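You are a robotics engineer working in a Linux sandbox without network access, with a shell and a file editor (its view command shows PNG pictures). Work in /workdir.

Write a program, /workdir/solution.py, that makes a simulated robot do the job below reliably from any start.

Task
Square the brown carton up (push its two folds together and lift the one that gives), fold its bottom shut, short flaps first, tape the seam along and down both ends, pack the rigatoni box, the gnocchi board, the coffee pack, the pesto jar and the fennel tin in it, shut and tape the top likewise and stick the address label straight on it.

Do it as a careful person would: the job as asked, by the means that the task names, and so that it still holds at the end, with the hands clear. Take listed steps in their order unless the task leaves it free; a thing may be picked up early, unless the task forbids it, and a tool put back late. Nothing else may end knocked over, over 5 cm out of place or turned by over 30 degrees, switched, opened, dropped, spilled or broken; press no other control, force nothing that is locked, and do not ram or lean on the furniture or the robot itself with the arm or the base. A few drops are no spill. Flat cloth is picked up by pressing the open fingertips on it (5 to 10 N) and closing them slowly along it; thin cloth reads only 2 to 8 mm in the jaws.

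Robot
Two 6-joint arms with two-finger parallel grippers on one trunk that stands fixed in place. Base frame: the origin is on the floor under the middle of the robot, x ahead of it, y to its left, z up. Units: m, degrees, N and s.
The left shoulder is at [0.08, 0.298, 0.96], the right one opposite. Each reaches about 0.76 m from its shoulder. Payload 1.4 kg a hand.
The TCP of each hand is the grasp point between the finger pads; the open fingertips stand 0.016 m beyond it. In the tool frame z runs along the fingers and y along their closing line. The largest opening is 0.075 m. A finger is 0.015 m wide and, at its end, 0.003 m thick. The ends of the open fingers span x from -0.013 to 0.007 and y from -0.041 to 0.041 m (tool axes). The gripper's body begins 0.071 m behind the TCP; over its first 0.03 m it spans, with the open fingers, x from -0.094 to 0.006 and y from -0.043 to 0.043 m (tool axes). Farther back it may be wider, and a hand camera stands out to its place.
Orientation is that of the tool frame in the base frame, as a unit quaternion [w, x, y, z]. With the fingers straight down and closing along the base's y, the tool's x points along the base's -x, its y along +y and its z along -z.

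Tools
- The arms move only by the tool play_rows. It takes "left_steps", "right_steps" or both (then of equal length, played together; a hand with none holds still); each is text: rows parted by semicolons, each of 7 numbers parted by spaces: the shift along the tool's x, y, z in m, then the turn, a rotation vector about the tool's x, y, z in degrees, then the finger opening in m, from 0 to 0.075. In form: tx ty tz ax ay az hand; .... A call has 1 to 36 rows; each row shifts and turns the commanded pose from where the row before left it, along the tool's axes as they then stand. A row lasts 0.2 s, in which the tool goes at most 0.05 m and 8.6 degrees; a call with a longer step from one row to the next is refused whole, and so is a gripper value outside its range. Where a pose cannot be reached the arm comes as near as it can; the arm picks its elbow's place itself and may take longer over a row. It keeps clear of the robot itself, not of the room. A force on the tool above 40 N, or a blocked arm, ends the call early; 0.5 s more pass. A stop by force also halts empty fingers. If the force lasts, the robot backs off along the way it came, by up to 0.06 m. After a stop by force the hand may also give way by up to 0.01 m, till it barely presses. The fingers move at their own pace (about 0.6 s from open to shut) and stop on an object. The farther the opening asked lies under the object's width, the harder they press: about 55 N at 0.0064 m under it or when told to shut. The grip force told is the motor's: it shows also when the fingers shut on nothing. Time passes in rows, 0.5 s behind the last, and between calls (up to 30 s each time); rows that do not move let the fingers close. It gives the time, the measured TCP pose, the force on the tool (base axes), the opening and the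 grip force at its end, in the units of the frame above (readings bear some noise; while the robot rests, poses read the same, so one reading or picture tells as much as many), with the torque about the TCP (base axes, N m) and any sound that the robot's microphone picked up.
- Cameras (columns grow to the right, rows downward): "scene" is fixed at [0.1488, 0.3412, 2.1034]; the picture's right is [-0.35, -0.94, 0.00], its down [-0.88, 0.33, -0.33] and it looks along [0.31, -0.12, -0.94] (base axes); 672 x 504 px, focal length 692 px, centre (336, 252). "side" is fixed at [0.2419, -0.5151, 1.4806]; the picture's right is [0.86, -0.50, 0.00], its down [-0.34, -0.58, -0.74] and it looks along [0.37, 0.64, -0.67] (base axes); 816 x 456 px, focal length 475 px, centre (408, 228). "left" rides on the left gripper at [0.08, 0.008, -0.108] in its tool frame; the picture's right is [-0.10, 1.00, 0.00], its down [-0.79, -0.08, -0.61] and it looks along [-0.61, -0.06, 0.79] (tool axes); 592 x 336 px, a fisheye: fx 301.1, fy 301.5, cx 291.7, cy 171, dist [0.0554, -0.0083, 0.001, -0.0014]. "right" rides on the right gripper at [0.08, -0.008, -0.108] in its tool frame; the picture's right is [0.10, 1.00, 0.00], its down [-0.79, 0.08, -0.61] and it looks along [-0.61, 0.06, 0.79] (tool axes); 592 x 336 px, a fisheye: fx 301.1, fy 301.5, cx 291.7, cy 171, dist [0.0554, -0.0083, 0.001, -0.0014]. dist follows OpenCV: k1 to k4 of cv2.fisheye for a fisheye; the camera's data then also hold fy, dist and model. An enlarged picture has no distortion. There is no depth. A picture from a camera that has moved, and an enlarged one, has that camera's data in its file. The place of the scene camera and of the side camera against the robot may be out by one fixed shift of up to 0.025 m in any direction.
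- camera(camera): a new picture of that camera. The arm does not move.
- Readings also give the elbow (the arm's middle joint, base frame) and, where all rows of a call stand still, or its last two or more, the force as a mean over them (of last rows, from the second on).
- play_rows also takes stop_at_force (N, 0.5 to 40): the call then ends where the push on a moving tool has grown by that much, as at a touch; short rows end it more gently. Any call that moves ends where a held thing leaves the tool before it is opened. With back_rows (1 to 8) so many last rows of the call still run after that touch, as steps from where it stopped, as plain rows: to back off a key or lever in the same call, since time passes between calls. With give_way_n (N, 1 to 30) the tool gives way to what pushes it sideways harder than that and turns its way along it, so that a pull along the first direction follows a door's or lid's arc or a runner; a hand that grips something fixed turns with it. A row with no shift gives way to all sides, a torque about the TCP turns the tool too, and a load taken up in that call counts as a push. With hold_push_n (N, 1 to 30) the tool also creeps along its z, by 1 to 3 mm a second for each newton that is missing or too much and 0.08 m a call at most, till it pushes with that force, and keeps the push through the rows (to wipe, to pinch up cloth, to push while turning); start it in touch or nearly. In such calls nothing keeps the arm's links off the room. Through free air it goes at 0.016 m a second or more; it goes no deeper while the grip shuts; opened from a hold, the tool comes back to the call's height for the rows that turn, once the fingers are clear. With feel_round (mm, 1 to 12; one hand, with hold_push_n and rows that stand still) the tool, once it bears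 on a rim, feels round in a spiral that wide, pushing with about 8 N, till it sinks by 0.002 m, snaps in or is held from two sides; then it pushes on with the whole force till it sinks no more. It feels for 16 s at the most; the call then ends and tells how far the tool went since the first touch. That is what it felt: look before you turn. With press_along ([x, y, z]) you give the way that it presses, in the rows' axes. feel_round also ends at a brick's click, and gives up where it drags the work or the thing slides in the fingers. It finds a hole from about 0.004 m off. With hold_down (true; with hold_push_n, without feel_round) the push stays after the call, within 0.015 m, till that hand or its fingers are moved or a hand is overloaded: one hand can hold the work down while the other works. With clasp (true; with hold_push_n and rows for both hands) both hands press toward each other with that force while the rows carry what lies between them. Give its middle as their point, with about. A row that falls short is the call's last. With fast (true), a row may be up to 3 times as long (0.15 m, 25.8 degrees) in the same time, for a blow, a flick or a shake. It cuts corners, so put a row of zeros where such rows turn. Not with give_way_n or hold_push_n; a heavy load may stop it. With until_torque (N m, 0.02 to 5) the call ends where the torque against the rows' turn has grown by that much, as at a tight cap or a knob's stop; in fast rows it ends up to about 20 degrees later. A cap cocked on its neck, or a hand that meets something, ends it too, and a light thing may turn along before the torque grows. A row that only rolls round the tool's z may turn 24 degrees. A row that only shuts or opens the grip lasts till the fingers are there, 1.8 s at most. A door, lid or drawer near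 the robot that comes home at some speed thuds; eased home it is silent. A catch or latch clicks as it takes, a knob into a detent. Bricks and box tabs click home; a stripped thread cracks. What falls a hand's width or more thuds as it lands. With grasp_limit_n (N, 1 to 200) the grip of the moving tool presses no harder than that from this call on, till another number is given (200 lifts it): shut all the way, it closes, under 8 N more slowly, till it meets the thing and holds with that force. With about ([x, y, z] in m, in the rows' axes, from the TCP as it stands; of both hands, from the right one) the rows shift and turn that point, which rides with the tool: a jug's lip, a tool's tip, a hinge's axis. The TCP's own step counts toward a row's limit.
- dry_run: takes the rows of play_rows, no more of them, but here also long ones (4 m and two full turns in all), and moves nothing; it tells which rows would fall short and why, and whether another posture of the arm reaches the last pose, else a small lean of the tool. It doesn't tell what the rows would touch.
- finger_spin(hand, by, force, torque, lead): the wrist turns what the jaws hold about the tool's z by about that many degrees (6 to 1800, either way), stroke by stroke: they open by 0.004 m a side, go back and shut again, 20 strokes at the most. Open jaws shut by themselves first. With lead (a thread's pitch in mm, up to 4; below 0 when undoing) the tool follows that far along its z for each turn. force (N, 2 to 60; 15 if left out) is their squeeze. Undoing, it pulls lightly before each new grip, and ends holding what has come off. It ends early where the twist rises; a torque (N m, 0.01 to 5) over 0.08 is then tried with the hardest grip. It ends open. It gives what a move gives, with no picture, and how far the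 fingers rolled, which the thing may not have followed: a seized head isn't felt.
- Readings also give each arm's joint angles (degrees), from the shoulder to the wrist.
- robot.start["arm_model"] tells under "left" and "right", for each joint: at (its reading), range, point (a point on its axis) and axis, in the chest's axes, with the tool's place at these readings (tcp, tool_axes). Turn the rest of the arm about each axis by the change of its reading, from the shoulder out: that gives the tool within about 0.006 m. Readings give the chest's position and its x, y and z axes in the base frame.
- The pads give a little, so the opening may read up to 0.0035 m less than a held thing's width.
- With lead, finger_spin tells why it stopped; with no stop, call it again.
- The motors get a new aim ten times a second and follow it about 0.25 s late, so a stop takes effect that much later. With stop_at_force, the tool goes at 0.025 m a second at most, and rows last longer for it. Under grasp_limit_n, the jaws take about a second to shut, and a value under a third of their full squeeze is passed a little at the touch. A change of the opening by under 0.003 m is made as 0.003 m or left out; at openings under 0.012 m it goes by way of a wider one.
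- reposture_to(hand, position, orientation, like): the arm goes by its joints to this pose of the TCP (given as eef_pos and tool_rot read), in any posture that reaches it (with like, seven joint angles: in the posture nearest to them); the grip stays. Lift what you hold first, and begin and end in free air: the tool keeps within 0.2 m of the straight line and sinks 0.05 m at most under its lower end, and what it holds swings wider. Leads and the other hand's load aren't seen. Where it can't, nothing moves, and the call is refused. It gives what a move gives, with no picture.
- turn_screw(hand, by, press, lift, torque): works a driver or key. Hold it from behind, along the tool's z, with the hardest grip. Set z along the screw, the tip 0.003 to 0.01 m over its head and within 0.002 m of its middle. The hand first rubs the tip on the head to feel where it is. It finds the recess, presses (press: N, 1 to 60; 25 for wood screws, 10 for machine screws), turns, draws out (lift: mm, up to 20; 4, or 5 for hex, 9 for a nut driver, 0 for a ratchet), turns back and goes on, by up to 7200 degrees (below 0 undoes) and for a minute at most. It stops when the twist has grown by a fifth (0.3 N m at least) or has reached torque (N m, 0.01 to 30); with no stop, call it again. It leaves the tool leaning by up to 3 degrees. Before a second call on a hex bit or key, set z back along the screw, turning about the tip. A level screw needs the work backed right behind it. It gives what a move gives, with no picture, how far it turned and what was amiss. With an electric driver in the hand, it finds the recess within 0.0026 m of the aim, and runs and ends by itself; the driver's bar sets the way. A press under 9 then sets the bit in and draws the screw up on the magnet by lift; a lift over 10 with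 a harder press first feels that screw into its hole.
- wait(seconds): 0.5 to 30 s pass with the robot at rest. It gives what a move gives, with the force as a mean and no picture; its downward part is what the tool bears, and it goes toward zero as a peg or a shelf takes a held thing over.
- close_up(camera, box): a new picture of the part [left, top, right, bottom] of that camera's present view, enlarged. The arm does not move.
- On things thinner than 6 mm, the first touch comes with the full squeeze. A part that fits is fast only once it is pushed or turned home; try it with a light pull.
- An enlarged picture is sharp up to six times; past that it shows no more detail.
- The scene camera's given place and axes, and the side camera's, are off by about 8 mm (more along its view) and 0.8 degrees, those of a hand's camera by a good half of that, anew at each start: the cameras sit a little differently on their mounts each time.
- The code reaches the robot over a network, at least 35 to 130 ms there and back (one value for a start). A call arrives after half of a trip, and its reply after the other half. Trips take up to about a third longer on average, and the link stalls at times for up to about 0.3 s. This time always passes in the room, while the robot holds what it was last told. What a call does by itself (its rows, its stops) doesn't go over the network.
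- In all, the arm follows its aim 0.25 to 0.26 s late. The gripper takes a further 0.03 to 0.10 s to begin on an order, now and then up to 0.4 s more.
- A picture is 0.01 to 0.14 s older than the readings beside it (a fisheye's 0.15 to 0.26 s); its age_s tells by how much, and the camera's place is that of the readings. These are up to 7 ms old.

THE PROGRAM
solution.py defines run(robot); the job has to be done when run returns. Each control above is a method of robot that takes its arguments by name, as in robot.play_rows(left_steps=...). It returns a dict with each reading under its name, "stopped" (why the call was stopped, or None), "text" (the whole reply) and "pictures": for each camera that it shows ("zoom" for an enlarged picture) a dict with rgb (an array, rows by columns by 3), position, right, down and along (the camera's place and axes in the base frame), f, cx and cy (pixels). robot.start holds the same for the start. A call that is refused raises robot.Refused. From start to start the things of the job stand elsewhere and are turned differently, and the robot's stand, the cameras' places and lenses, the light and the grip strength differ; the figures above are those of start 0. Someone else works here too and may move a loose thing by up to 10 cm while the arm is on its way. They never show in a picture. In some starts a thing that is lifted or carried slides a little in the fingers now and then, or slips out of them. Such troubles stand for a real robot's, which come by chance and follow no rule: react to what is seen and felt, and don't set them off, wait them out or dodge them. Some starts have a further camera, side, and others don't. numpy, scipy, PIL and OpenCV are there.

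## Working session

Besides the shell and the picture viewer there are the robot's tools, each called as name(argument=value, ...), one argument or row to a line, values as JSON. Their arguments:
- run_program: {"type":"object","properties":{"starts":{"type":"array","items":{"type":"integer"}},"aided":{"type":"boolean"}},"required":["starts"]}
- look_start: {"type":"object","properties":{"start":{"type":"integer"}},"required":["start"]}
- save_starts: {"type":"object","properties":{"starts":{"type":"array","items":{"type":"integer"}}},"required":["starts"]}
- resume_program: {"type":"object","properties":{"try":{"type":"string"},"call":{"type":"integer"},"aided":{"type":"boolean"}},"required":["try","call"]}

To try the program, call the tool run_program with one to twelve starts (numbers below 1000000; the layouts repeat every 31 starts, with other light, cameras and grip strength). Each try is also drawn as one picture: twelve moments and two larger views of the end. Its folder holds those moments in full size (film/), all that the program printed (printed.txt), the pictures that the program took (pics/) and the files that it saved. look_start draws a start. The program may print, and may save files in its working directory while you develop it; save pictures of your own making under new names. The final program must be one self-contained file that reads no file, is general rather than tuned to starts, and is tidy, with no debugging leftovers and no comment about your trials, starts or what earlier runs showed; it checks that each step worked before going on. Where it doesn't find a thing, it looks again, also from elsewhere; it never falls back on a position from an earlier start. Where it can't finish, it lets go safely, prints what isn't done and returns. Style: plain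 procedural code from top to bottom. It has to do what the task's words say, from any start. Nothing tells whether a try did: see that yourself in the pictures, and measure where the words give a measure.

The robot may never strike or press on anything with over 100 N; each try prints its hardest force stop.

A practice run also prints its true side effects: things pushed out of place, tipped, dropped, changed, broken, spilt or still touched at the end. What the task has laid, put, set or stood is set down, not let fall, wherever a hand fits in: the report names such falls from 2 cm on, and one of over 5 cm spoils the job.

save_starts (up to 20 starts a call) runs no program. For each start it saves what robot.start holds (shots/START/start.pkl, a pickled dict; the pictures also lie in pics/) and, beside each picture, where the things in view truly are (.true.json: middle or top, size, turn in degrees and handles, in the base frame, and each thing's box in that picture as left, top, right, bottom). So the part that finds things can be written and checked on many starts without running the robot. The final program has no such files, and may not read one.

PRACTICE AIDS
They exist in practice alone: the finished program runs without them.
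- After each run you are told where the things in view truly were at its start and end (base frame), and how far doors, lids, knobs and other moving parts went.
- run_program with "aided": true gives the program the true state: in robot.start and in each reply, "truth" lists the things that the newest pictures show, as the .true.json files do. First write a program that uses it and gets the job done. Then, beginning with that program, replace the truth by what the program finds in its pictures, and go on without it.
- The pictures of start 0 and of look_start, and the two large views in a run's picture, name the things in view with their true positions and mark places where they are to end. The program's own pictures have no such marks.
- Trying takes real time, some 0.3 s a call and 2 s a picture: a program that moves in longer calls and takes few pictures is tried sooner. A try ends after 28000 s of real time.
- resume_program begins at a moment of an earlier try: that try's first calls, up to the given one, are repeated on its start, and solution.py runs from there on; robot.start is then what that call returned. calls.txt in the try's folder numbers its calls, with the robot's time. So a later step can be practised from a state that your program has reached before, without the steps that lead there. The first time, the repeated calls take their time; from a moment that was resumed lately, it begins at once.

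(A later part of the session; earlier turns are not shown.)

```bash
cd /workdir && cat kin.py mot.py
```

```text
from collections import namedtuple

import cv2
import numpy as np
from scipy.spatial.transform import Rotation as Rot

TABLE = 0.74
SIDE = {"left": 1.0, "right": -1.0}
LIMITS = np.array([[-148, 173], [-88, 118], [2, 175], [-88, 88], [2, 178], [-118, 118]], float)
DOWN = np.diag([-1.0, 1.0, -1.0])
WRIST_TO_TCP = np.array([0.044, 0.0, 0.1664])
X, Y, Z = np.eye(3)


def vec(*a):
    return np.array(a, float)


def unit(v):
    v = np.asarray(v, float)
    return v / (np.linalg.norm(v) + 1e-12)


def rx(a):
    c, s = np.cos(np.radians(a)), np.sin(np.radians(a))
    return np.array([[1, 0, 0], [0, c, -s], [0, s, c]])


def ry(a):
    c, s = np.cos(np.radians(a)), np.sin(np.radians(a))
    return np.array([[c, 0, s], [0, 1, 0], [-s, 0, c]])


def rz(a):
    c, s = np.cos(np.radians(a)), np.sin(np.radians(a))
    return np.array([[c, -s, 0], [s, c, 0], [0, 0, 1]])


def turn(v):
    return Rot.from_rotvec(np.radians(v)).as_matrix()


def turn_of(R):
    return np.degrees(Rot.from_matrix(R).as_rotvec())


def wrap(a):
    return (a + 180.0) % 360.0 - 180.0


def sin(a):
    return np.sin(np.radians(a))


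def cos(a):
    return np.cos(np.radians(a))


def ramp(a, xs, ys):
    return float(np.interp(a, xs, ys))


def bearing(v):
    return np.degrees(np.arctan2(v[1], v[0]))


def arm_points(hand, q):
    """Shoulder, elbow, wrist pitch joint, wrist middle, TCP and tool axes for six joint angles."""
    s = SIDE[hand]
    A = rz(-s * q[0])
    shoulder = vec(0.06, 0.3 * s, 0.96) + A @ vec(0.02, 0, 0)
    elbow = shoulder + A @ ry(q[1]) @ vec(0, 0, 0.264)
    pitch = elbow + A @ ry(q[1] + q[2]) @ vec(-0.06, 0, 0.245)
    wrist = pitch + A @ ry(q[1] + q[2] + q[3]) @ vec(0, 0, 0.074)
    R = A @ ry(q[1] + q[2] + q[3] - 180) @ rx(s * (q[4] - 90)) @ DOWN @ rz(-s * q[5])
    return shoulder, elbow, pitch, wrist, wrist + R @ WRIST_TO_TCP, R


def solve_arm(hand, p, R):
    """Joint angles for a TCP pose and the smallest margin to a limit in degrees (below 0: out of reach)."""
    s = SIDE[hand]
    w = p - R @ WRIST_TO_TCP - vec(0.06, 0.3 * s, 0.96)
    az = np.degrees(np.arctan2(w[1], w[0]))
    M = rz(-az) @ R
    z = M[:, 2]
    yaw = np.degrees(np.arcsin(np.clip(z[1], -1, 1)))
    phi = wrap(np.degrees(np.arctan2(-z[0], -z[2])) + 45) - 45
    N = (ry(phi) @ rx(yaw) @ DOWN).T @ M
    roll = np.degrees(np.arctan2(N[1, 0], N[0, 0]))
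    r = np.hypot(w[0], w[1]) - 0.02 + 0.074 * np.sin(np.radians(phi))
    h = w[2] + 0.074 * np.cos(np.radians(phi))
    a, b, d = 0.264, 0.25224, np.hypot(r, h)
    c = (d * d - a * a - b * b) / (2 * a * b)
    bend = np.arccos(np.clip(c, -1, 1))
    q2 = np.degrees(np.arctan2(r, h) - np.arctan2(b * np.sin(bend), a + b * np.cos(bend)))
    q3 = np.degrees(bend) + 13.76
    q = vec(-s * az, q2, q3, phi + 180 - q2 - q3, 90 + s * yaw, -s * roll)
    margin = min((q - LIMITS[:, 0]).min(), (LIMITS[:, 1] - q).min(), (a + b - d) * 1000)
    return q, margin


STIFFNESS = vec(380, 430, 230, 23, 13, 11)
TIP = vec(-0.003, 0.0, 0.016)
ZERO = np.zeros(3)
Way = namedtuple("Way", "p R grip push", defaults=(None, ZERO))


class State:
    """What the program knows: the robot, its last reply and the commanded poses."""


class Stopped(Exception):
    """A move did not get through."""


class Unfinished(Exception):
    """A step of the job cannot be done."""


S = State()


def read_pose(hand):
    w = S.last[hand + "_tool_rot"]
    return vec(*S.last[hand + "_eef_pos"]), Rot.from_quat([w[1], w[2], w[3], w[0]]).as_matrix()


def offset_pose(hand, p, R, offsets):
    """The pose that the tool has when the joints stand so many degrees further."""
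    q = solve_arm(hand, p, R)[0]
    p0, R0 = arm_points(hand, q)[4:]
    p1, R1 = arm_points(hand, q + offsets)[4:]
    return p + p1 - p0, R1 @ R0.T @ R


def true_pose(hand, p, R, errors):
    """Where the tool is when it reads so. The errors begin with six of the joints and three of the arm's place."""
    p, R = offset_pose(hand, p, R, errors[:6])
    return p + errors[6:9], R


def pose(hand):
    return true_pose(hand, *read_pose(hand), S.errors[hand])


def tip_at(hand):
    p, R = pose(hand)
    return p + R @ TIP


def force(hand):
    return vec(*S.last.get(hand + "_mean force", S.last[hand + "_ft_force"]))


def width(hand):
    return S.last[hand + "_grip_width"]


def call(tool, **args):
    reply = getattr(S.robot, tool)(**args)
    if "left_eef_pos" in reply:
        S.last = reply
    S.snapped |= any("heard" in line and "snap" in line for line in reply["text"].splitlines())
    return reply


def begin(robot):
    S.robot, S.last = robot, robot.start
    S.errors = {"left": np.zeros(15), "right": np.zeros(15), "scene": np.zeros(6)}
    S.white, S.adrift, S.snapped = {}, set(), False
    S.load = {h: (0.0, ZERO) for h in SIDE}
    S.point, S.into = {h: TIP for h in SIDE}, ZERO
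    S.first = {h: read_pose(h) for h in SIDE}
    S.sent = dict(S.first)
    S.goods, S.label, S.gun, S.around = {}, None, None, []
    S.cmd = {h: Way(*pose(h), 0.075) for h in SIDE}


def tool(azimuth, tilt=0.0, roll=0.0):
    """Tool axes: fingers down, leant by tilt so that they point along the azimuth, rolled about themselves."""
    return rz(azimuth) @ ry(-tilt) @ DOWN @ rz(roll)


def tip(p, R, grip=None, push=ZERO):
    """The waypoint that puts the middle between the fingertips at p."""
    return Way(p - R @ TIP, R, grip, push)


def blend(a, b, t):
    return Way(a.p + t * (b.p - a.p), a.R @ turn(t * turn_of(a.R.T @ b.R)), b.grip, a.push + t * (b.push - a.push))


def eased(hand, p, R, spare=3.0):
    """The pose, turned about the working point or drawn in as little as keeps the joints off their ends."""
    point = p + R @ S.point[hand]
    for _ in range(40):
        q = solve_arm(hand, point - R @ S.point[hand], R)[0]
        allowed = np.clip(q, LIMITS[:, 0] + spare, LIMITS[:, 1] - spare)
        shoulder, _, pitch, _, _, R = arm_points(hand, allowed)
        if q[2] < 28:
            axis = np.cross(pitch - point, shoulder - point)
            if np.linalg.norm(axis) > 0.04:
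                R = turn(unit(axis)) @ R
            else:
                point = point + 0.002 * unit(shoulder - point)
        elif np.abs(q - allowed).max() < 1:
            break
    return point - R @ S.point[hand], R


def command(hand, way):
    """The pose to ask for, so that the soft joints come to rest at the waypoint under its push and the load."""
    bend = np.zeros(6)
    weight, centre = S.load[hand]
    if weight or way.push.any():
        q = solve_arm(hand, way.p, way.R)[0]
        near = [arm_points(hand, q + d)[4:] for d in np.vstack([np.zeros(6), 0.1 * np.eye(6)])]
        work = np.array([(p + R @ S.point[hand]) @ way.push + (p + R @ centre)[2] * weight for p, R in near])
        bend = np.degrees((work[1:] - work[0]) / np.radians(0.1) / STIFFNESS)
    errors = S.errors[hand]
    return eased(hand, *offset_pose(hand, way.p - errors[6:9], way.R, bend - errors[:6]))


def play(paths, step=0.03, swing=7.0, rest=0, **options):
    """Takes each hand through its list of waypoints; the lists run in step."""
    rows = {h: [] for h in paths}
    at = {h: S.cmd[h] for h in paths}
    sent = {h: S.sent[h] for h in paths}
    for k in range(max(len(w) for w in paths.values())):
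        goal, n = {}, 1
        for h, ways in paths.items():
            g = Way(*ways[min(k, len(ways) - 1)])
            goal[h] = g._replace(grip=at[h].grip) if g.grip is None else g
            (p0, R0), sent[h] = sent[h], command(h, g)
            n = max(n, np.linalg.norm(sent[h][0] - p0) / step, np.linalg.norm(turn_of(R0.T @ sent[h][1])) / swing)
        n = int(np.ceil(n - 1e-6))
        for h in paths:
            rows[h] += [blend(at[h], goal[h], (i + 1) / n) for i in range(n)]
        at = goal
    for h in rows:
        rows[h] += [rows[h][-1]] * rest
    for k in range(0, len(rows[h]), 36):
        for h in rows:
            text = []
            for way in rows[h][k:k + 36]:
                (p0, R0), (p1, R1) = S.sent[h], command(h, way)
                shift, spin = R0.T @ (p1 - p0), turn_of(R0.T @ R1)
                part = 1 / max(1.0, np.linalg.norm(shift) / 0.049, np.linalg.norm(spin) / 8.5)
                text.append("%.5f %.5f %.5f %.3f %.3f %.3f %.4f" % (*(part * shift), *(part * spin), way.grip))
                S.sent[h], S.cmd[h] = (p0 + R0 @ (part * shift), R0 @ turn(part * spin)), way
            options[h + "_steps"] = ";".join(text)
        reply = call("play_rows", **options)
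        if reply["stopped"] or "out of reach" in reply["text"]:
            for h in rows:
                S.sent[h], S.cmd[h] = read_pose(h), Way(*pose(h), S.cmd[h].grip)
            S.adrift |= set(rows)
            raise Stopped(reply["stopped"] or "out of reach")


def contact(hand, way=None):
    """Where the hand's working point is, or would be at a waypoint."""
    p, R = pose(hand) if way is None else way[:2]
    return p + R @ S.point[hand]


def effort(hand):
    """The force that the working point exerts, judged by how far it lags behind its waypoint."""
    way = S.cmd[hand]
    q = solve_arm(hand, way.p, way.R)[0]
    near = np.array([contact(hand, arm_points(hand, q + d)[4:]) for d in np.vstack([np.zeros(6), 0.1 * np.eye(6)])])
    lever = (near[1:] - near[0]) / np.radians(0.1)
    softness = lever.T @ (lever / STIFFNESS[:, None]) + 0.0006 * np.eye(3)
    return way.push + np.linalg.solve(softness, contact(hand, way) - contact(hand))


def guide(hand, ways, most=3.0, **options):
    """Like play for one hand, but makes up for what holds it back. Along its push the hand follows the surface."""
    for way in ways:
        into, drag = unit(way.push), effort(hand)
        for normal in (S.into, into):
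            drag = drag - normal * (normal @ drag)
        drag *= min(1.0, most / (np.linalg.norm(drag) + 1e-9))
        depth = np.clip(into @ (contact(hand) - contact(hand, way)), -0.012, 0.012) if S.into @ into > 0.9 else 0.0
        S.into = into
        play({hand: [way._replace(p=way.p + depth * into, push=way.push + drag)]}, **options)


def raised(way, by, grip=None):
    return Way(way.p + by * Z, way.R, grip)


def drawn_back(way, by):
    return Way(way.p - by * way.R @ Z, way.R, way.grip)


def joint_path(hand, *postures):
    """Waypoints along which the joints turn evenly from one posture to the next."""
    postures = [solve_arm(hand, *S.cmd[hand][:2])[0], *postures]
    return [Way(*arm_points(hand, a + t * (b - a))[4:], 0.075)
            for a, b in zip(postures, postures[1:]) for t in np.linspace(0.25, 1, 4)]


def swing_path(hand, goal, n=6):
    """Waypoints along which the joints turn evenly, while the hand's working point goes straight."""
    start = S.cmd[hand]
    q0, q1 = (solve_arm(hand, *eased(hand, *way[:2]))[0] for way in (start, goal))
    a, b = contact(hand, start), contact(hand, goal)
    turns = [arm_points(hand, q0 + (q1 - q0) * k / n)[5] for k in range(1, n)]
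    return [Way(a + (b - a) * (k + 1) / n - R @ S.point[hand], R, goal.grip) for k, R in enumerate(turns)] + [goal]


def travel(goals, rest=0):
    """Takes the hands through free air. One that was stopped on an earlier move is given its place afresh."""
    play({h: swing_path(h, way) for h, way in goals.items()}, step=0.035, rest=rest)
    for hand in S.adrift & set(goals):
        x, y, z, w = Rot.from_matrix(S.sent[hand][1]).as_quat().tolist()
        call("reposture_to", hand=hand, position=S.sent[hand][0].tolist(), orientation=[w, x, y, z])
        S.adrift.remove(hand)


def feel(hand, way, direction, far=0.03):
    """Steps from a waypoint along a direction till the working point is held back; gives how far it had got then."""
    play({hand: [way]}, rest=1)
    free = direction @ (contact(hand) - contact(hand, way))
    for depth in np.arange(0.005, far, 0.005):
        play({hand: [way._replace(p=way.p + depth * direction)]}, rest=1)
        reached = direction @ (contact(hand) - contact(hand, way))
        if depth + free - reached > 0.004:
            return reached
    return None
```

```bash
cd /workdir && cat plan.py pack.py
```

```text
CAMERA = vec(0.08, 0, -0.108)
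REST = vec(8, -55, 130, 75, 90, 0)
ROLLER, HUB, HANDLE, GUN_MASS = 0.012, vec(-0.106, 0.06, 0), vec(-0.2, 0.036, -0.003), vec(-0.12, 0.045, 0)


def block(middle, yaw, length, breadth, top, bottom=TABLE):
    return vec(middle[0], middle[1], (top + bottom) / 2), rz(yaw), vec(length, breadth, top - bottom) / 2


STAND = block((0, 0), 0, 0.316, 0.86, 0.893, 0.82)


def loose_blocks(without=None):
    """The goods on the table, the label's feeder and the tape gun."""
    blocks = [block(at.p, at.yaw, GOODS[name].size[0], GOODS[name].size[-1], at.p[2])
              for name, at in S.goods.items() if name != without]
    if S.label:
        blocks.append(block(S.label.p + 0.026 * rz(S.label.yaw) @ X, S.label.yaw, 0.15, 0.14, 0.82))
    if S.gun:
        G = rz(S.gun.yaw)
        blocks += [block(S.gun.p, S.gun.yaw, 0.11, 0.11, 0.8), block(S.gun.p + G @ vec(-0.04, -0.035, 0), S.gun.yaw, 0.32, 0.06, 0.8)]
    return blocks


def room_blocks():
    """The table, the robot's stand, and all that lies to the left of the goods or behind them."""
    return [block((0.5, 0), 0, 3, 3, TABLE, 0), STAND,
            block((0.5, S.bounds[1] + 0.5), 0, 3, 1, 2), block((S.bounds[0] + 0.5, 0.5), 0, 1, 1.2, 1.0)]


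def carton_block(box):
    return block(box.c, heading(box.F), 2 * HALF_WIDE + 0.01, 2 * HALF_LONG + 0.01, box.c[2] + FLAP)


def gaps(points, blocks):
    """How far each point is from the nearest block."""
    middle, F, half = (np.array(part) for part in zip(*blocks))
    d = np.abs(np.einsum("...mj,mjk->...mk", points[..., None, :] - middle, F)) - half
    return (np.linalg.norm(np.maximum(d, 0), axis=-1) + np.minimum(d.max(-1), 0)).min(-1)


def to_spare(hand, way):
    """How many degrees the joints have left at a waypoint; below 0, it is out of reach."""
    errors = S.errors[hand]
    q, spare = solve_arm(hand, way.p - errors[6:9], way.R)
    return min(spare + 3, (q - errors[:6] - LIMITS[:, 0]).min(), (LIMITS[:, 1] - q + errors[:6]).min(), q[2] - 24 + min(spare, 0))


def strain(pairs, blocks=()):
    """How many degrees the joints lack for these waypoints of the hands, plus the millimetres that they lack in room."""
    return sum(max(0, 3 - to_spare(h, way)) + 1000 * max(0, 0.028 - leeway(h, way, [STAND]))
               + (1000 * max(0, 0.012 - leeway(h, way, blocks)) if blocks else 0) for pair in pairs for h, way in pair.items())


def cheapest(options, extra):
    """Of pairs of a cost and a choice, the one that costs least when the extra cost of its choice is added."""
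    best = (np.inf, None)
    for cost, choice in sorted(options, key=lambda option: option[0]):
        if cost < best[0]:
            best = min(best, (cost + extra(choice), choice), key=lambda option: option[0])
    return best


def arm_balls(hand, way):
    """The arm from its elbow on, as middles and radii."""
    q = solve_arm(hand, way.p, way.R)[0]
    shoulder, elbow, pitch, wrist, _, _ = arm_points(hand, q)
    half = (0.075 if way.grip is None else way.grip) / 2
    fingers = [(x, s * y, z, r) for s in (1, -1) for x, y, z, r in
               ((0.003, half + 0.001, 0.012, 0.003), (-0.009, half + 0.001, 0.012, 0.003), (-0.004, half + 0.006, -0.015, 0.007),
                (-0.03, half + 0.006, -0.015, 0.007), (-0.012, half + 0.022, -0.058, 0.009), (-0.07, half + 0.022, -0.058, 0.009),
                (-0.005, 0.035, -0.083, 0.012), (-0.083, 0.035, -0.083, 0.012))]
    own = np.array(fingers + [(-0.044, 0, -0.125, 0.032), (-0.044, 0, -0.166, 0.035), (*CAMERA, 0.022)])
    motor = wrist + 0.065 * unit(np.cross(np.cross(Z, pitch - shoulder), pitch - wrist))
    points = np.vstack([way.p + own[:, :3] @ way.R.T, motor, np.linspace(pitch, elbow, 5)])
    return points, np.r_[own[:, 3], 0.03, [0.042] * 5]


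def leeway(hand, way, blocks):
    """The room between the arm and the blocks."""
    points, radii = arm_balls(hand, way)
    return (gaps(points, blocks) - radii).min()


def look_at(hand, target, distance, azimuths, blocks=()):
    """Takes a picture of the target with the hand's camera, from as steeply above as the arm allows."""
    blocks, now = [*blocks, *room_blocks(), *loose_blocks()], solve_arm(hand, *S.cmd[hand][:2])[0]

    def view(azimuth, tilt):
        R = tool(azimuth, tilt - 22)
        way = Way(target - distance * tool(azimuth, tilt) @ Z - R @ CAMERA, R, 0.075)
        swing = np.abs(solve_arm(hand, way.p, R)[0] - now).max()
        return tilt + 0.1 * swing + 9999 * max(0, 0.025 - leeway(hand, way, blocks)) + 50 * strain([{hand: way}]), way

    travel({hand: min((view(a, t) for a in azimuths for t in range(0, 61, 10)), key=lambda v: v[0])[1]}, rest=1)
    return snap(hand)


def free_spot(ideal, work, yaws=(0,), margin=0.02):
    """The carton as near to the ideal as it stands well on the table, is clear of other things, and lets the hands work."""
    shifts, options = np.arange(-0.18, 0.181, 0.01), []
    moves = np.stack(np.meshgrid(shifts, shifts, [0.0]), -1).reshape(-1, 3)
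    for yaw in yaws:
        box = moved(ideal, (0, 0, yaw))
        rim = np.array([on(box, a * HALF_WIDE, b * HALF_LONG, up) for a in (-1, -0.5, 0, 0.5, 1) for b in np.linspace(-1, 1, 7)
                        for up in (-WALL, -0.04, 0.02, FLAP)]) * vec(1, 1, 0) + (TABLE + 0.01) * Z
        gap = np.array([gaps(moves + point, loose_blocks()) for point in np.unique(rim.round(3), axis=0)]).min(0)
        short = np.maximum(S.edge + 0.09 - middle_of(box)[0], 0.19 - rim[:, 0].min()) - moves[:, 0]
        costs = np.linalg.norm(moves, axis=1) + 0.002 * abs(yaw) + 10 * np.maximum(0, margin - gap) + 20 * np.maximum(0, short)
        options += [(costs[k], moved(box, moves[k])) for k in np.argsort(costs)[:250]]
    return cheapest(options, lambda box: 0.008 * strain(work(box), loose_blocks()))[1]


def watch(box):
    """Puts both hands up beside the carton, with their cameras on it."""
    middle = middle_of(box)
    travel({h: tip(vec(min(middle[0] - 0.07, 0.36), middle[1] + 0.21 * s, middle[2] + 0.17), tool(-65 * s, 28), 0.075)
            for h, s in SIDE.items()}, rest=1)


def carton_pictures(box):
    return [snap("scene", middle_of(box), 0.25), snap("left"), snap("right")]


def locate(guesses, upper=(0, 0, 0, 0), lower=0):
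    """Looks where the carton is and how its walls and upper flaps stand. Gives None if it isn't as expected.

    A guess is a place and the angle between the walls."""
    watch(guesses[0][0])
    pics = carton_pictures(guesses[0][0])
    loose = np.r_[8.0, [3.0 + 17 * (0 < a < 90) for a in upper], [2.0 * (lower == 0)] * 4]
    best = (None, None, 0)
    for shift in ((0, 0, 0), (0.06, 0, 0), (-0.06, 0, 0), (0, 0.06, 0), (0, -0.06, 0), (0, 0, 20), (0, 0, -20)):
        for box, angle in guesses:
            if best[2] < 0.6:
                best = max(best, fit_carton(pics, moved(box, shift), vec(angle, *upper, *[lower] * 4), loose), key=lambda fit: fit[2])
    return best if best[2] > 0.4 else None


Grasp = namedtuple("Grasp", "tilt offset twist lean", defaults=(0.0, 0.0, 0.0))


def is_long(name):
    return len(GOODS[name].size) > 1


def grasp_height(name, grasp):
    """How high above the foot of one of the goods the TCP goes."""
    return max(0.6 * GOODS[name].height, 0.016 * cos(grasp.tilt) + 0.0075 * abs(sin(grasp.tilt)) + 0.04 * abs(sin(grasp.lean)))


def round_good(name, at, grasp, back=0.0):
    """The open hand round one of the goods, or drawn back from there. The fingers are tilted toward its yaw."""
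    R = rz(at.yaw + grasp.twist) @ rx(grasp.lean) @ ry(-grasp.tilt) @ DOWN
    return Way(vec(*at.p[:2], TABLE + grasp_height(name, grasp)) + grasp.offset * rz(at.yaw) @ X - back * R @ Z, R, 0.075)


def packing_grasp(name):
    return Grasp(0, 0.02) if is_long(name) else Grasp(35)


def fetching_grasps(name):
    """Grasps for the left hand, each with a cost for how awkward it is."""
    length, low = GOODS[name].size[0], GOODS[name].height < 0.02
    tilts = (-30, -15, 0, 15, 30, 40, 44 if low else 50)
    if not is_long(name):
        return [(0.1 * abs(tilt - 20), Grasp(tilt)) for tilt in tilts] + [(6, Grasp(50, -0.01))]
    return [(0.1 * abs(tilt - 10) + 10 * abs(part) + 0.2 * abs(twist) + 0.25 * abs(lean), Grasp(tilt, part * length, twist, lean))
            for tilt in tilts for part in (0, -0.2, 0.2, -0.36) for twist in (0, 10, -10, 20, -20)
            for lean in ((0, 8, -8) if low else (0, 10, -10, 20, -20))]


def hindrance(hand, name, at, grasp):
    blocks = [*S.around, *room_blocks()[2:], *loose_blocks(name)]
    return strain([{hand: round_good(name, at, grasp, back)} for back in (0, 0.07)], blocks)


def best_grasp(hand, name, at, grasps):
    """Gives what hinders the best grasp, the thing with the yaw along which it is taken, and that grasp."""
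    outward = bearing(at.p - vec(0.06, 0.3 * SIDE[hand], 0))
    yaws = (at.yaw, at.yaw + 180) if is_long(name) else outward + np.arange(-120, 121, 20)
    at, grasp = cheapest([(cost + 0.02 * abs(wrap(yaw - outward)), (at._replace(yaw=yaw), grasp)) for yaw in yaws for cost, grasp in grasps],
                         lambda choice: 2 * hindrance(hand, name, *choice))[1]
    return hindrance(hand, name, at, grasp), at, grasp


def handover_spot(box, name, at, grasp):
    """A free place beside the carton where the left hand can set the thing down and the right hand can take it."""
    def extra(spot):
        cost = hindrance("left", name, spot, grasp) + 1000 * max(0, 0.01 + GOODS[name].size[0] / 2 - gaps(spot.p, S.around + loose_blocks(name)))
        return cost if cost > 5 else cost + sum(best_grasp("right", name, spot._replace(p=spot.p + slip), [(0, packing_grasp(name))])[0]
                                                for slip in (vec(0.008, 0.008, 0), vec(0, -0.008, 0)))

    spots = [Find(vec(x, box.c[1] + HALF_LONG + y, at.p[2]), yaw, 0) for x in np.arange(max(0.3, S.edge + 0.065), 0.55, 0.025)
             for y in np.arange(0.09, 0.22, 0.02) for yaw in range(-160, 121, 20)]
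    return cheapest([(20 * np.linalg.norm(spot.p - vec(0.38, 0.05, at.p[2])) + 0.02 * abs(spot.yaw + 20), spot) for spot in spots], extra)[1]


def in_slot(box, name, far, level, up=0.0, grip=None):
    """The right hand with one of the goods in the carton: long ones on the right, round ones on the left, in two rows."""
    grasp, lean = packing_grasp(name), 20 * far
    height = CARD + level + grasp_height(name, grasp) * cos(lean) + 0.026 * sin(lean)
    return Way(on(box, 0.037 if far else -0.021, -0.006 if is_long(name) else 0.066, height - WALL + up),
               box.F @ ry(-lean) @ tool(90, grasp.tilt), grip)


def packing(box):
    return [{"right": in_slot(box, name, far, 0, up)} for name in ("coffee pack", "pesto jar") for far in (0, 1) for up in (0, 0.22)]


def next_slot(name, packed):
    """Whether it goes into the far row, and on what level. The board shares a row with one of the other long things."""
    before = [other for other in packed if is_long(other) == is_long(name)]
    if len(before) == 2 or before == ["gnocchi board"]:
        return len(before) == 1, 0 if before[0] == "gnocchi board" and len(before) == 2 else GOODS[before[-1]].height
    return not before, 0


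def go_to_rest(turn=0):
    rest = {h: Way(*arm_points(h, REST + vec(turn, 0, 0, 0, 0, 0))[4:], 0.075) for h in SIDE}
    away = {h: way for h, way in rest.items() if np.linalg.norm(way.p - S.cmd[h].p) > 0.001 or h in S.adrift}
    if away:
        travel(away)


def find_goods(names):
    """Looks for the goods on the table: with the scene camera, also with the arms turned aside, then with the left hand's."""
    def allowed(P):
        return on_table(P) & (gaps(P, S.around) > 0.01)

    known, missing = dict(S.goods), list(names)
    for turn in (0, 55, None):
        if turn is not None:
            go_to_rest(turn)
            pic = snap("scene")
        for name in list(missing):
            if turn is None:
                pic = look_at("left", known[name].p if name in known else vec(0.45, 0.25, TABLE), 0.36, (-60, -30, 0), S.around)
            for near, half in [(known[name].p, 0.12)] * (name in known) + [((0.48, 0.12), (0.29, 0.43))]:
                found = find_good(pic, name, near, half, allowed=allowed)
                if found.score > 1.3:
                    S.goods[name] = found
                    missing.remove(name)
                    break
        if not missing:
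            break
    widen_bounds()
    log('goods', *[versus(n, S.goods[n]) for n in names if n not in missing], missing)
    return [name for name in names if name not in missing]


def take_good(hand, name, at, grasp):
    """Goes to one of the goods, makes sure that it still lies there, and grips it. Gives its place."""
    over = round_good(name, at, grasp, 0.07)
    travel({hand: raised(over, max(0.03, (1.0 if hand == "right" else 0.92) - over.p[2]))})
    play({hand: [over]}, rest=1)
    pic = snap(hand)
    seen = find_good(pic, name, at.p, 0.03)
    pickle.dump((packed(pic), name, tuple(at), tuple(grasp), tuple(truly(name) or ())), open('hover_%03d.pkl' % NC[0], 'wb'))
    log('hover', hand[0], np.round(grasp, 2), versus(name, seen), ((seen.p - at.p)[:2] @ rz(at.yaw)[:2, :2] * 1000).round(0))
    play({hand: [round_good(name, at, grasp)]}, step=0.012, rest=1)
    peek('round', c=at.p, half=0.2)
    if pose(hand)[0][2] > S.cmd[hand].p[2] + 0.01:
        raise Stopped("the fingers did not get round the " + name)
    play({hand: [S.cmd[hand]._replace(grip=0)]}, rest=1, grasp_limit_n=12)
    log('w %.3f' % width(hand))
    if width(hand) < 0.03:
        raise Stopped("the %s is not in the jaws" % name)
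    S.load[hand] = (1.0, ZERO)


def let_go(hand, opening):
    S.load[hand] = (0.0, ZERO)
    play({hand: [S.cmd[hand]._replace(grip=opening)]}, rest=2)


def hand_over(box, name, at, grasp):
    """The left hand brings one of the goods to where the right hand can take it."""
    level = grasp._replace(twist=0, lean=0)
    spot = handover_spot(box, name, at, level)
    log('spot', spot.p[:2], spot.yaw)
    take_good("left", name, at, grasp)
    start, end = S.cmd["left"], round_good(name, spot, level)._replace(grip=0)
    play({"left": [raised(start, 0.03)]}, step=0.015)
    blocks, path = loose_blocks(name), swing_path("left", raised(end, 0.03))
    if blocks and any(leeway("left", way, blocks) < 0.01 or gaps(way.p * vec(1, 1, 0) + TABLE * Z, blocks) < 0.11 for way in path[:-1]):
        path = [raised(way, 0.05) for way in [S.cmd["left"], *path]]
    play({"left": path + [raised(end, 0.015)]}, step=0.025, swing=6)
    play({"left": [raised(end, -0.003)]}, step=0.008, rest=1)
    S.goods[name] = spot
    let_go("left", 0.075)
    play({"left": [drawn_back(S.cmd["left"], 0.05), raised(drawn_back(S.cmd["left"], 0.06), 0.12)]})


def hooking(name, at, pulled=0.0, up=0.0):
    """The shut left fingers, leaning over the far edge of one of the goods."""
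    outward = bearing(at.p - vec(0.06, 0.3, 0))
    across = rz(at.yaw) @ Y * np.sign(cos(at.yaw + 90 - outward))
    along = -rz(at.yaw) @ X * np.sign(cos(at.yaw - outward))
    edge = at.p + 0.026 * across + 0.015 * along if is_long(name) else at.p + 0.026 * rz(outward) @ X
    return tip(edge + (0.014 - pulled) * rz(outward) @ X + (up - 0.003) * Z, tool(outward, 50), 0)


def draw_nearer(name):
    at = S.goods[name]
    travel({"left": hooking(name, at, 0.05, 0.12)})
    play({"left": [hooking(name, at, 0, 0.03)]})
    play({"left": [hooking(name, at), hooking(name, at, 0.08)]}, step=0.01)
    peek('hooked', c=at.p, half=0.2)
    play({"left": [hooking(name, at, 0.07, 0.02), hooking(name, at, 0.1, 0.15)]})
    S.goods[name] = at._replace(p=at.p - 0.06 * unit((at.p - vec(0.06, 0.3, 0)) * vec(1, 1, 0)))


def stow(box, name, at, grasp, done):
    """The right hand takes one of the goods and sets it down in the carton."""
    take_good("right", name, at, grasp)
    far, level = next_slot(name, done)
    start, high = S.cmd["right"], box.c[2] + FLAP + 0.055
    end = in_slot(box, name, far, level)
    play({"right": [raised(start, 0.02)]}, step=0.012)
    play({"right": [raised(start, high - start.p[2])]})
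    play({"right": swing_path("right", raised(end, high - end.p[2]))}, step=0.025, swing=6, rest=1)
    play({"right": [raised(end, 0.03)]}, step=0.018)
    play({"right": [raised(end, -0.002)]}, step=0.008, rest=1)
    log('in', name[:3], far, level, ((pose("right")[0] - end.p) * 1000).round(0))
    peek('slot')
    if pose("right")[0][2] > end.p[2] + 0.02:
        play({"right": [raised(end, 0.03), raised(end, high - end.p[2]), raised(start, high - start.p[2]), raised(start, 0.02)]}, step=0.02)
        play({"right": [start]}, step=0.008, rest=1)
        raise Stopped("the %s did not get down into the carton" % name)
    done.append(name)
    del S.goods[name]
    let_go("right", GOODS[name].size[-1] + 0.012)
    play({"right": [raised(end, 0.05), raised(end, high - end.p[2])]}, step=0.02)


def pack_goods(box):
    """Packs the goods, the nearest first. Each move begins with a new look."""
    done, errands = [], dict.fromkeys(GOODS, 0)
    while len(done) < len(GOODS):
        S.around = [carton_block(box)]
        names = [name for name in GOODS if name not in done]
        seen = [name for name in find_goods(names) if errands[name] < 6]
        need(seen, "not packed: " + ", ".join(names))
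        go_to_rest()
        again, _, support = fit_carton([snap("scene", middle_of(box), 0.25)], box, vec(90, 0, 0, 0, 0, 90, 90, 90, 90), np.zeros(9))
        log('again', ((again.c - box.c) * 1000).round(0)[:2], '%.1f %.2f' % (heading(again.F) - heading(box.F), support))
        if support < 0.4 or np.linalg.norm(again.c - box.c) > 0.006 or abs(heading(again.F) - heading(box.F)) > 2.5:
            box = find_carton(box, lower=90)
            continue
        seen.sort(key=lambda name: np.linalg.norm(S.goods[name].p - vec(0.06, 0.3, 0))
                  + 0.3 * (name == "gnocchi board" and not any(map(is_long, done))))
        plans = {name: best_grasp("right", name, S.goods[name], [(0, packing_grasp(name))]) for name in seen}
        name = next((name for name in seen if plans[name][0] < 3 and (errands[name] or name != "gnocchi board" or any(map(is_long, done)))), None)
        if name:
            tried(stow, box, name, *plans[name][1:], done)
        else:
            plans = {name: best_grasp("left", name, S.goods[name], fetching_grasps(name)) for name in seen}
            name = min(seen, key=lambda name: max(3, plans[name][0]))
            log('plan', name[:3], '%.0f' % plans[name][0])
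            if plans[name][0] > 6 and strain([{"left": hooking(name, S.goods[name])}]) < 25:
                tried(draw_nearer, name)
            else:
                tried(hand_over, box, name, *plans[name][1:])
        errands[name] += 1
    return box


def at_label(at, dip, back=0.0, up=0.0, grip=0.03):
    """The right hand, lying flat, with the near end of the label between its fingertips."""
    return tip(at.p - (0.045 + back) * rz(at.yaw) @ X + up * Z, tool(at.yaw, 90 - dip, 90), grip)


def label_place(box):
    return Find(on(box, 0.043, 0, CARD), heading(box.F) + 90, 0)


def on_label(box, along, up=0.0, newtons=0.0, across=0.0, grip=0.0):
    return tip(on(box, 0.043 + across, along, CARD + 0.004 + up), box.F @ tool(0, 42), grip, -newtons * Z)


def fetching_label():
    dip = next((dip for dip in range(5, 40, 5) if to_spare("right", at_label(S.label, dip, 0.03)) > 2), 40)
    return [at_label(S.label, dip + 20, 0.07, 0.1), at_label(S.label, dip + 5, 0.04), at_label(S.label, dip),
            at_label(S.label, dip + 5, 0.03, 0.012, None), at_label(S.label, dip + 15, 0.08, 0.1, None)]


def labelling(box):
    clear = min(leeway("right", way, [block(box.c, heading(box.F), 2 * HALF_WIDE, 2 * HALF_LONG, box.c[2])]) for way in fetching_label())
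    return [{"right": at_label(label_place(box), 18, 0, 0.009, 0)}, {"right": at_label(label_place(box), 22, 0.04, 0.02, 0)},
            {"left": on_label(box, 0.04)}, {"left": on_label(box, -0.05)}, *holding(box)], clear


def take_label():
    high, before, there, off, away = fetching_label()
    travel({"right": high})
    play({"right": [before]}, step=0.02, rest=1)
    play({"right": [there]}, step=0.008, rest=1)
    play({"right": [there._replace(grip=0)]}, rest=3, grasp_limit_n=200)
    log('label w', width("right"))
    peek('pinch', c=S.label.p, half=0.2)
    if width("right") > 0.002:
        play({"right": [there, before]}, step=0.012)
        raise Stopped("the jaws have caught the label's feeder")
    play({"right": [off, away]}, step=0.01)


def stick_label(box):
    """Lays the label's far end on the flap, lowers the rest, and presses it on with the left hand."""
    at = label_place(box)
    play({"right": swing_path("right", at_label(at, 18, -0.02, 0.11, None)), "left": swing_path("left", on_label(box, 0.12, 0.1))}, step=0.02, swing=5, rest=2)
    peek('label0', c=at.p, half=0.2)
    play({"right": [at_label(at, 18, 0.102 * (cos(slope) - 1), 0.102 * sin(slope), None) for slope in (42, 32, 22, 12, 5)]}, step=0.008, rest=1)
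    peek('label1', c=at.p, half=0.2)
    play({"left": [on_label(box, 0.035, 0.03), on_label(box, 0.035, 0.01)]})
    play({"left": [on_label(box, 0.035), on_label(box, 0.035, 0, 8)]}, step=0.008, rest=1)
    play({"left": [on_label(box, 0.005, 0, 8)]}, step=0.01)
    peek('label2', c=at.p, half=0.2)
    play({"right": [at_label(at, 18, 0, 0.011, 0.008), at_label(at, 20, 0.03, 0.012, 0.008)]}, step=0.006, rest=1)
    peek('label3', c=at.p, half=0.2)
    play({"right": [at_label(at, 35, 0.1, 0.08, 0.008)]})
    play({"left": [on_label(box, -0.05, 0, 8), on_label(box, -0.05, 0.015)]}, step=0.01)
    for across in (0.026, -0.026):
        play({"left": [on_label(box, 0, 0.015, 0, across, 0.075), on_label(box, 0, 0, 0, across, 0.075),
                       on_label(box, 0, 0, 12, across, 0.075), on_label(box, 0, 0.015, 0, across, 0.075)]}, step=0.012)
    play({"left": [on_label(box, 0, 0.12, grip=0.075)]})
```

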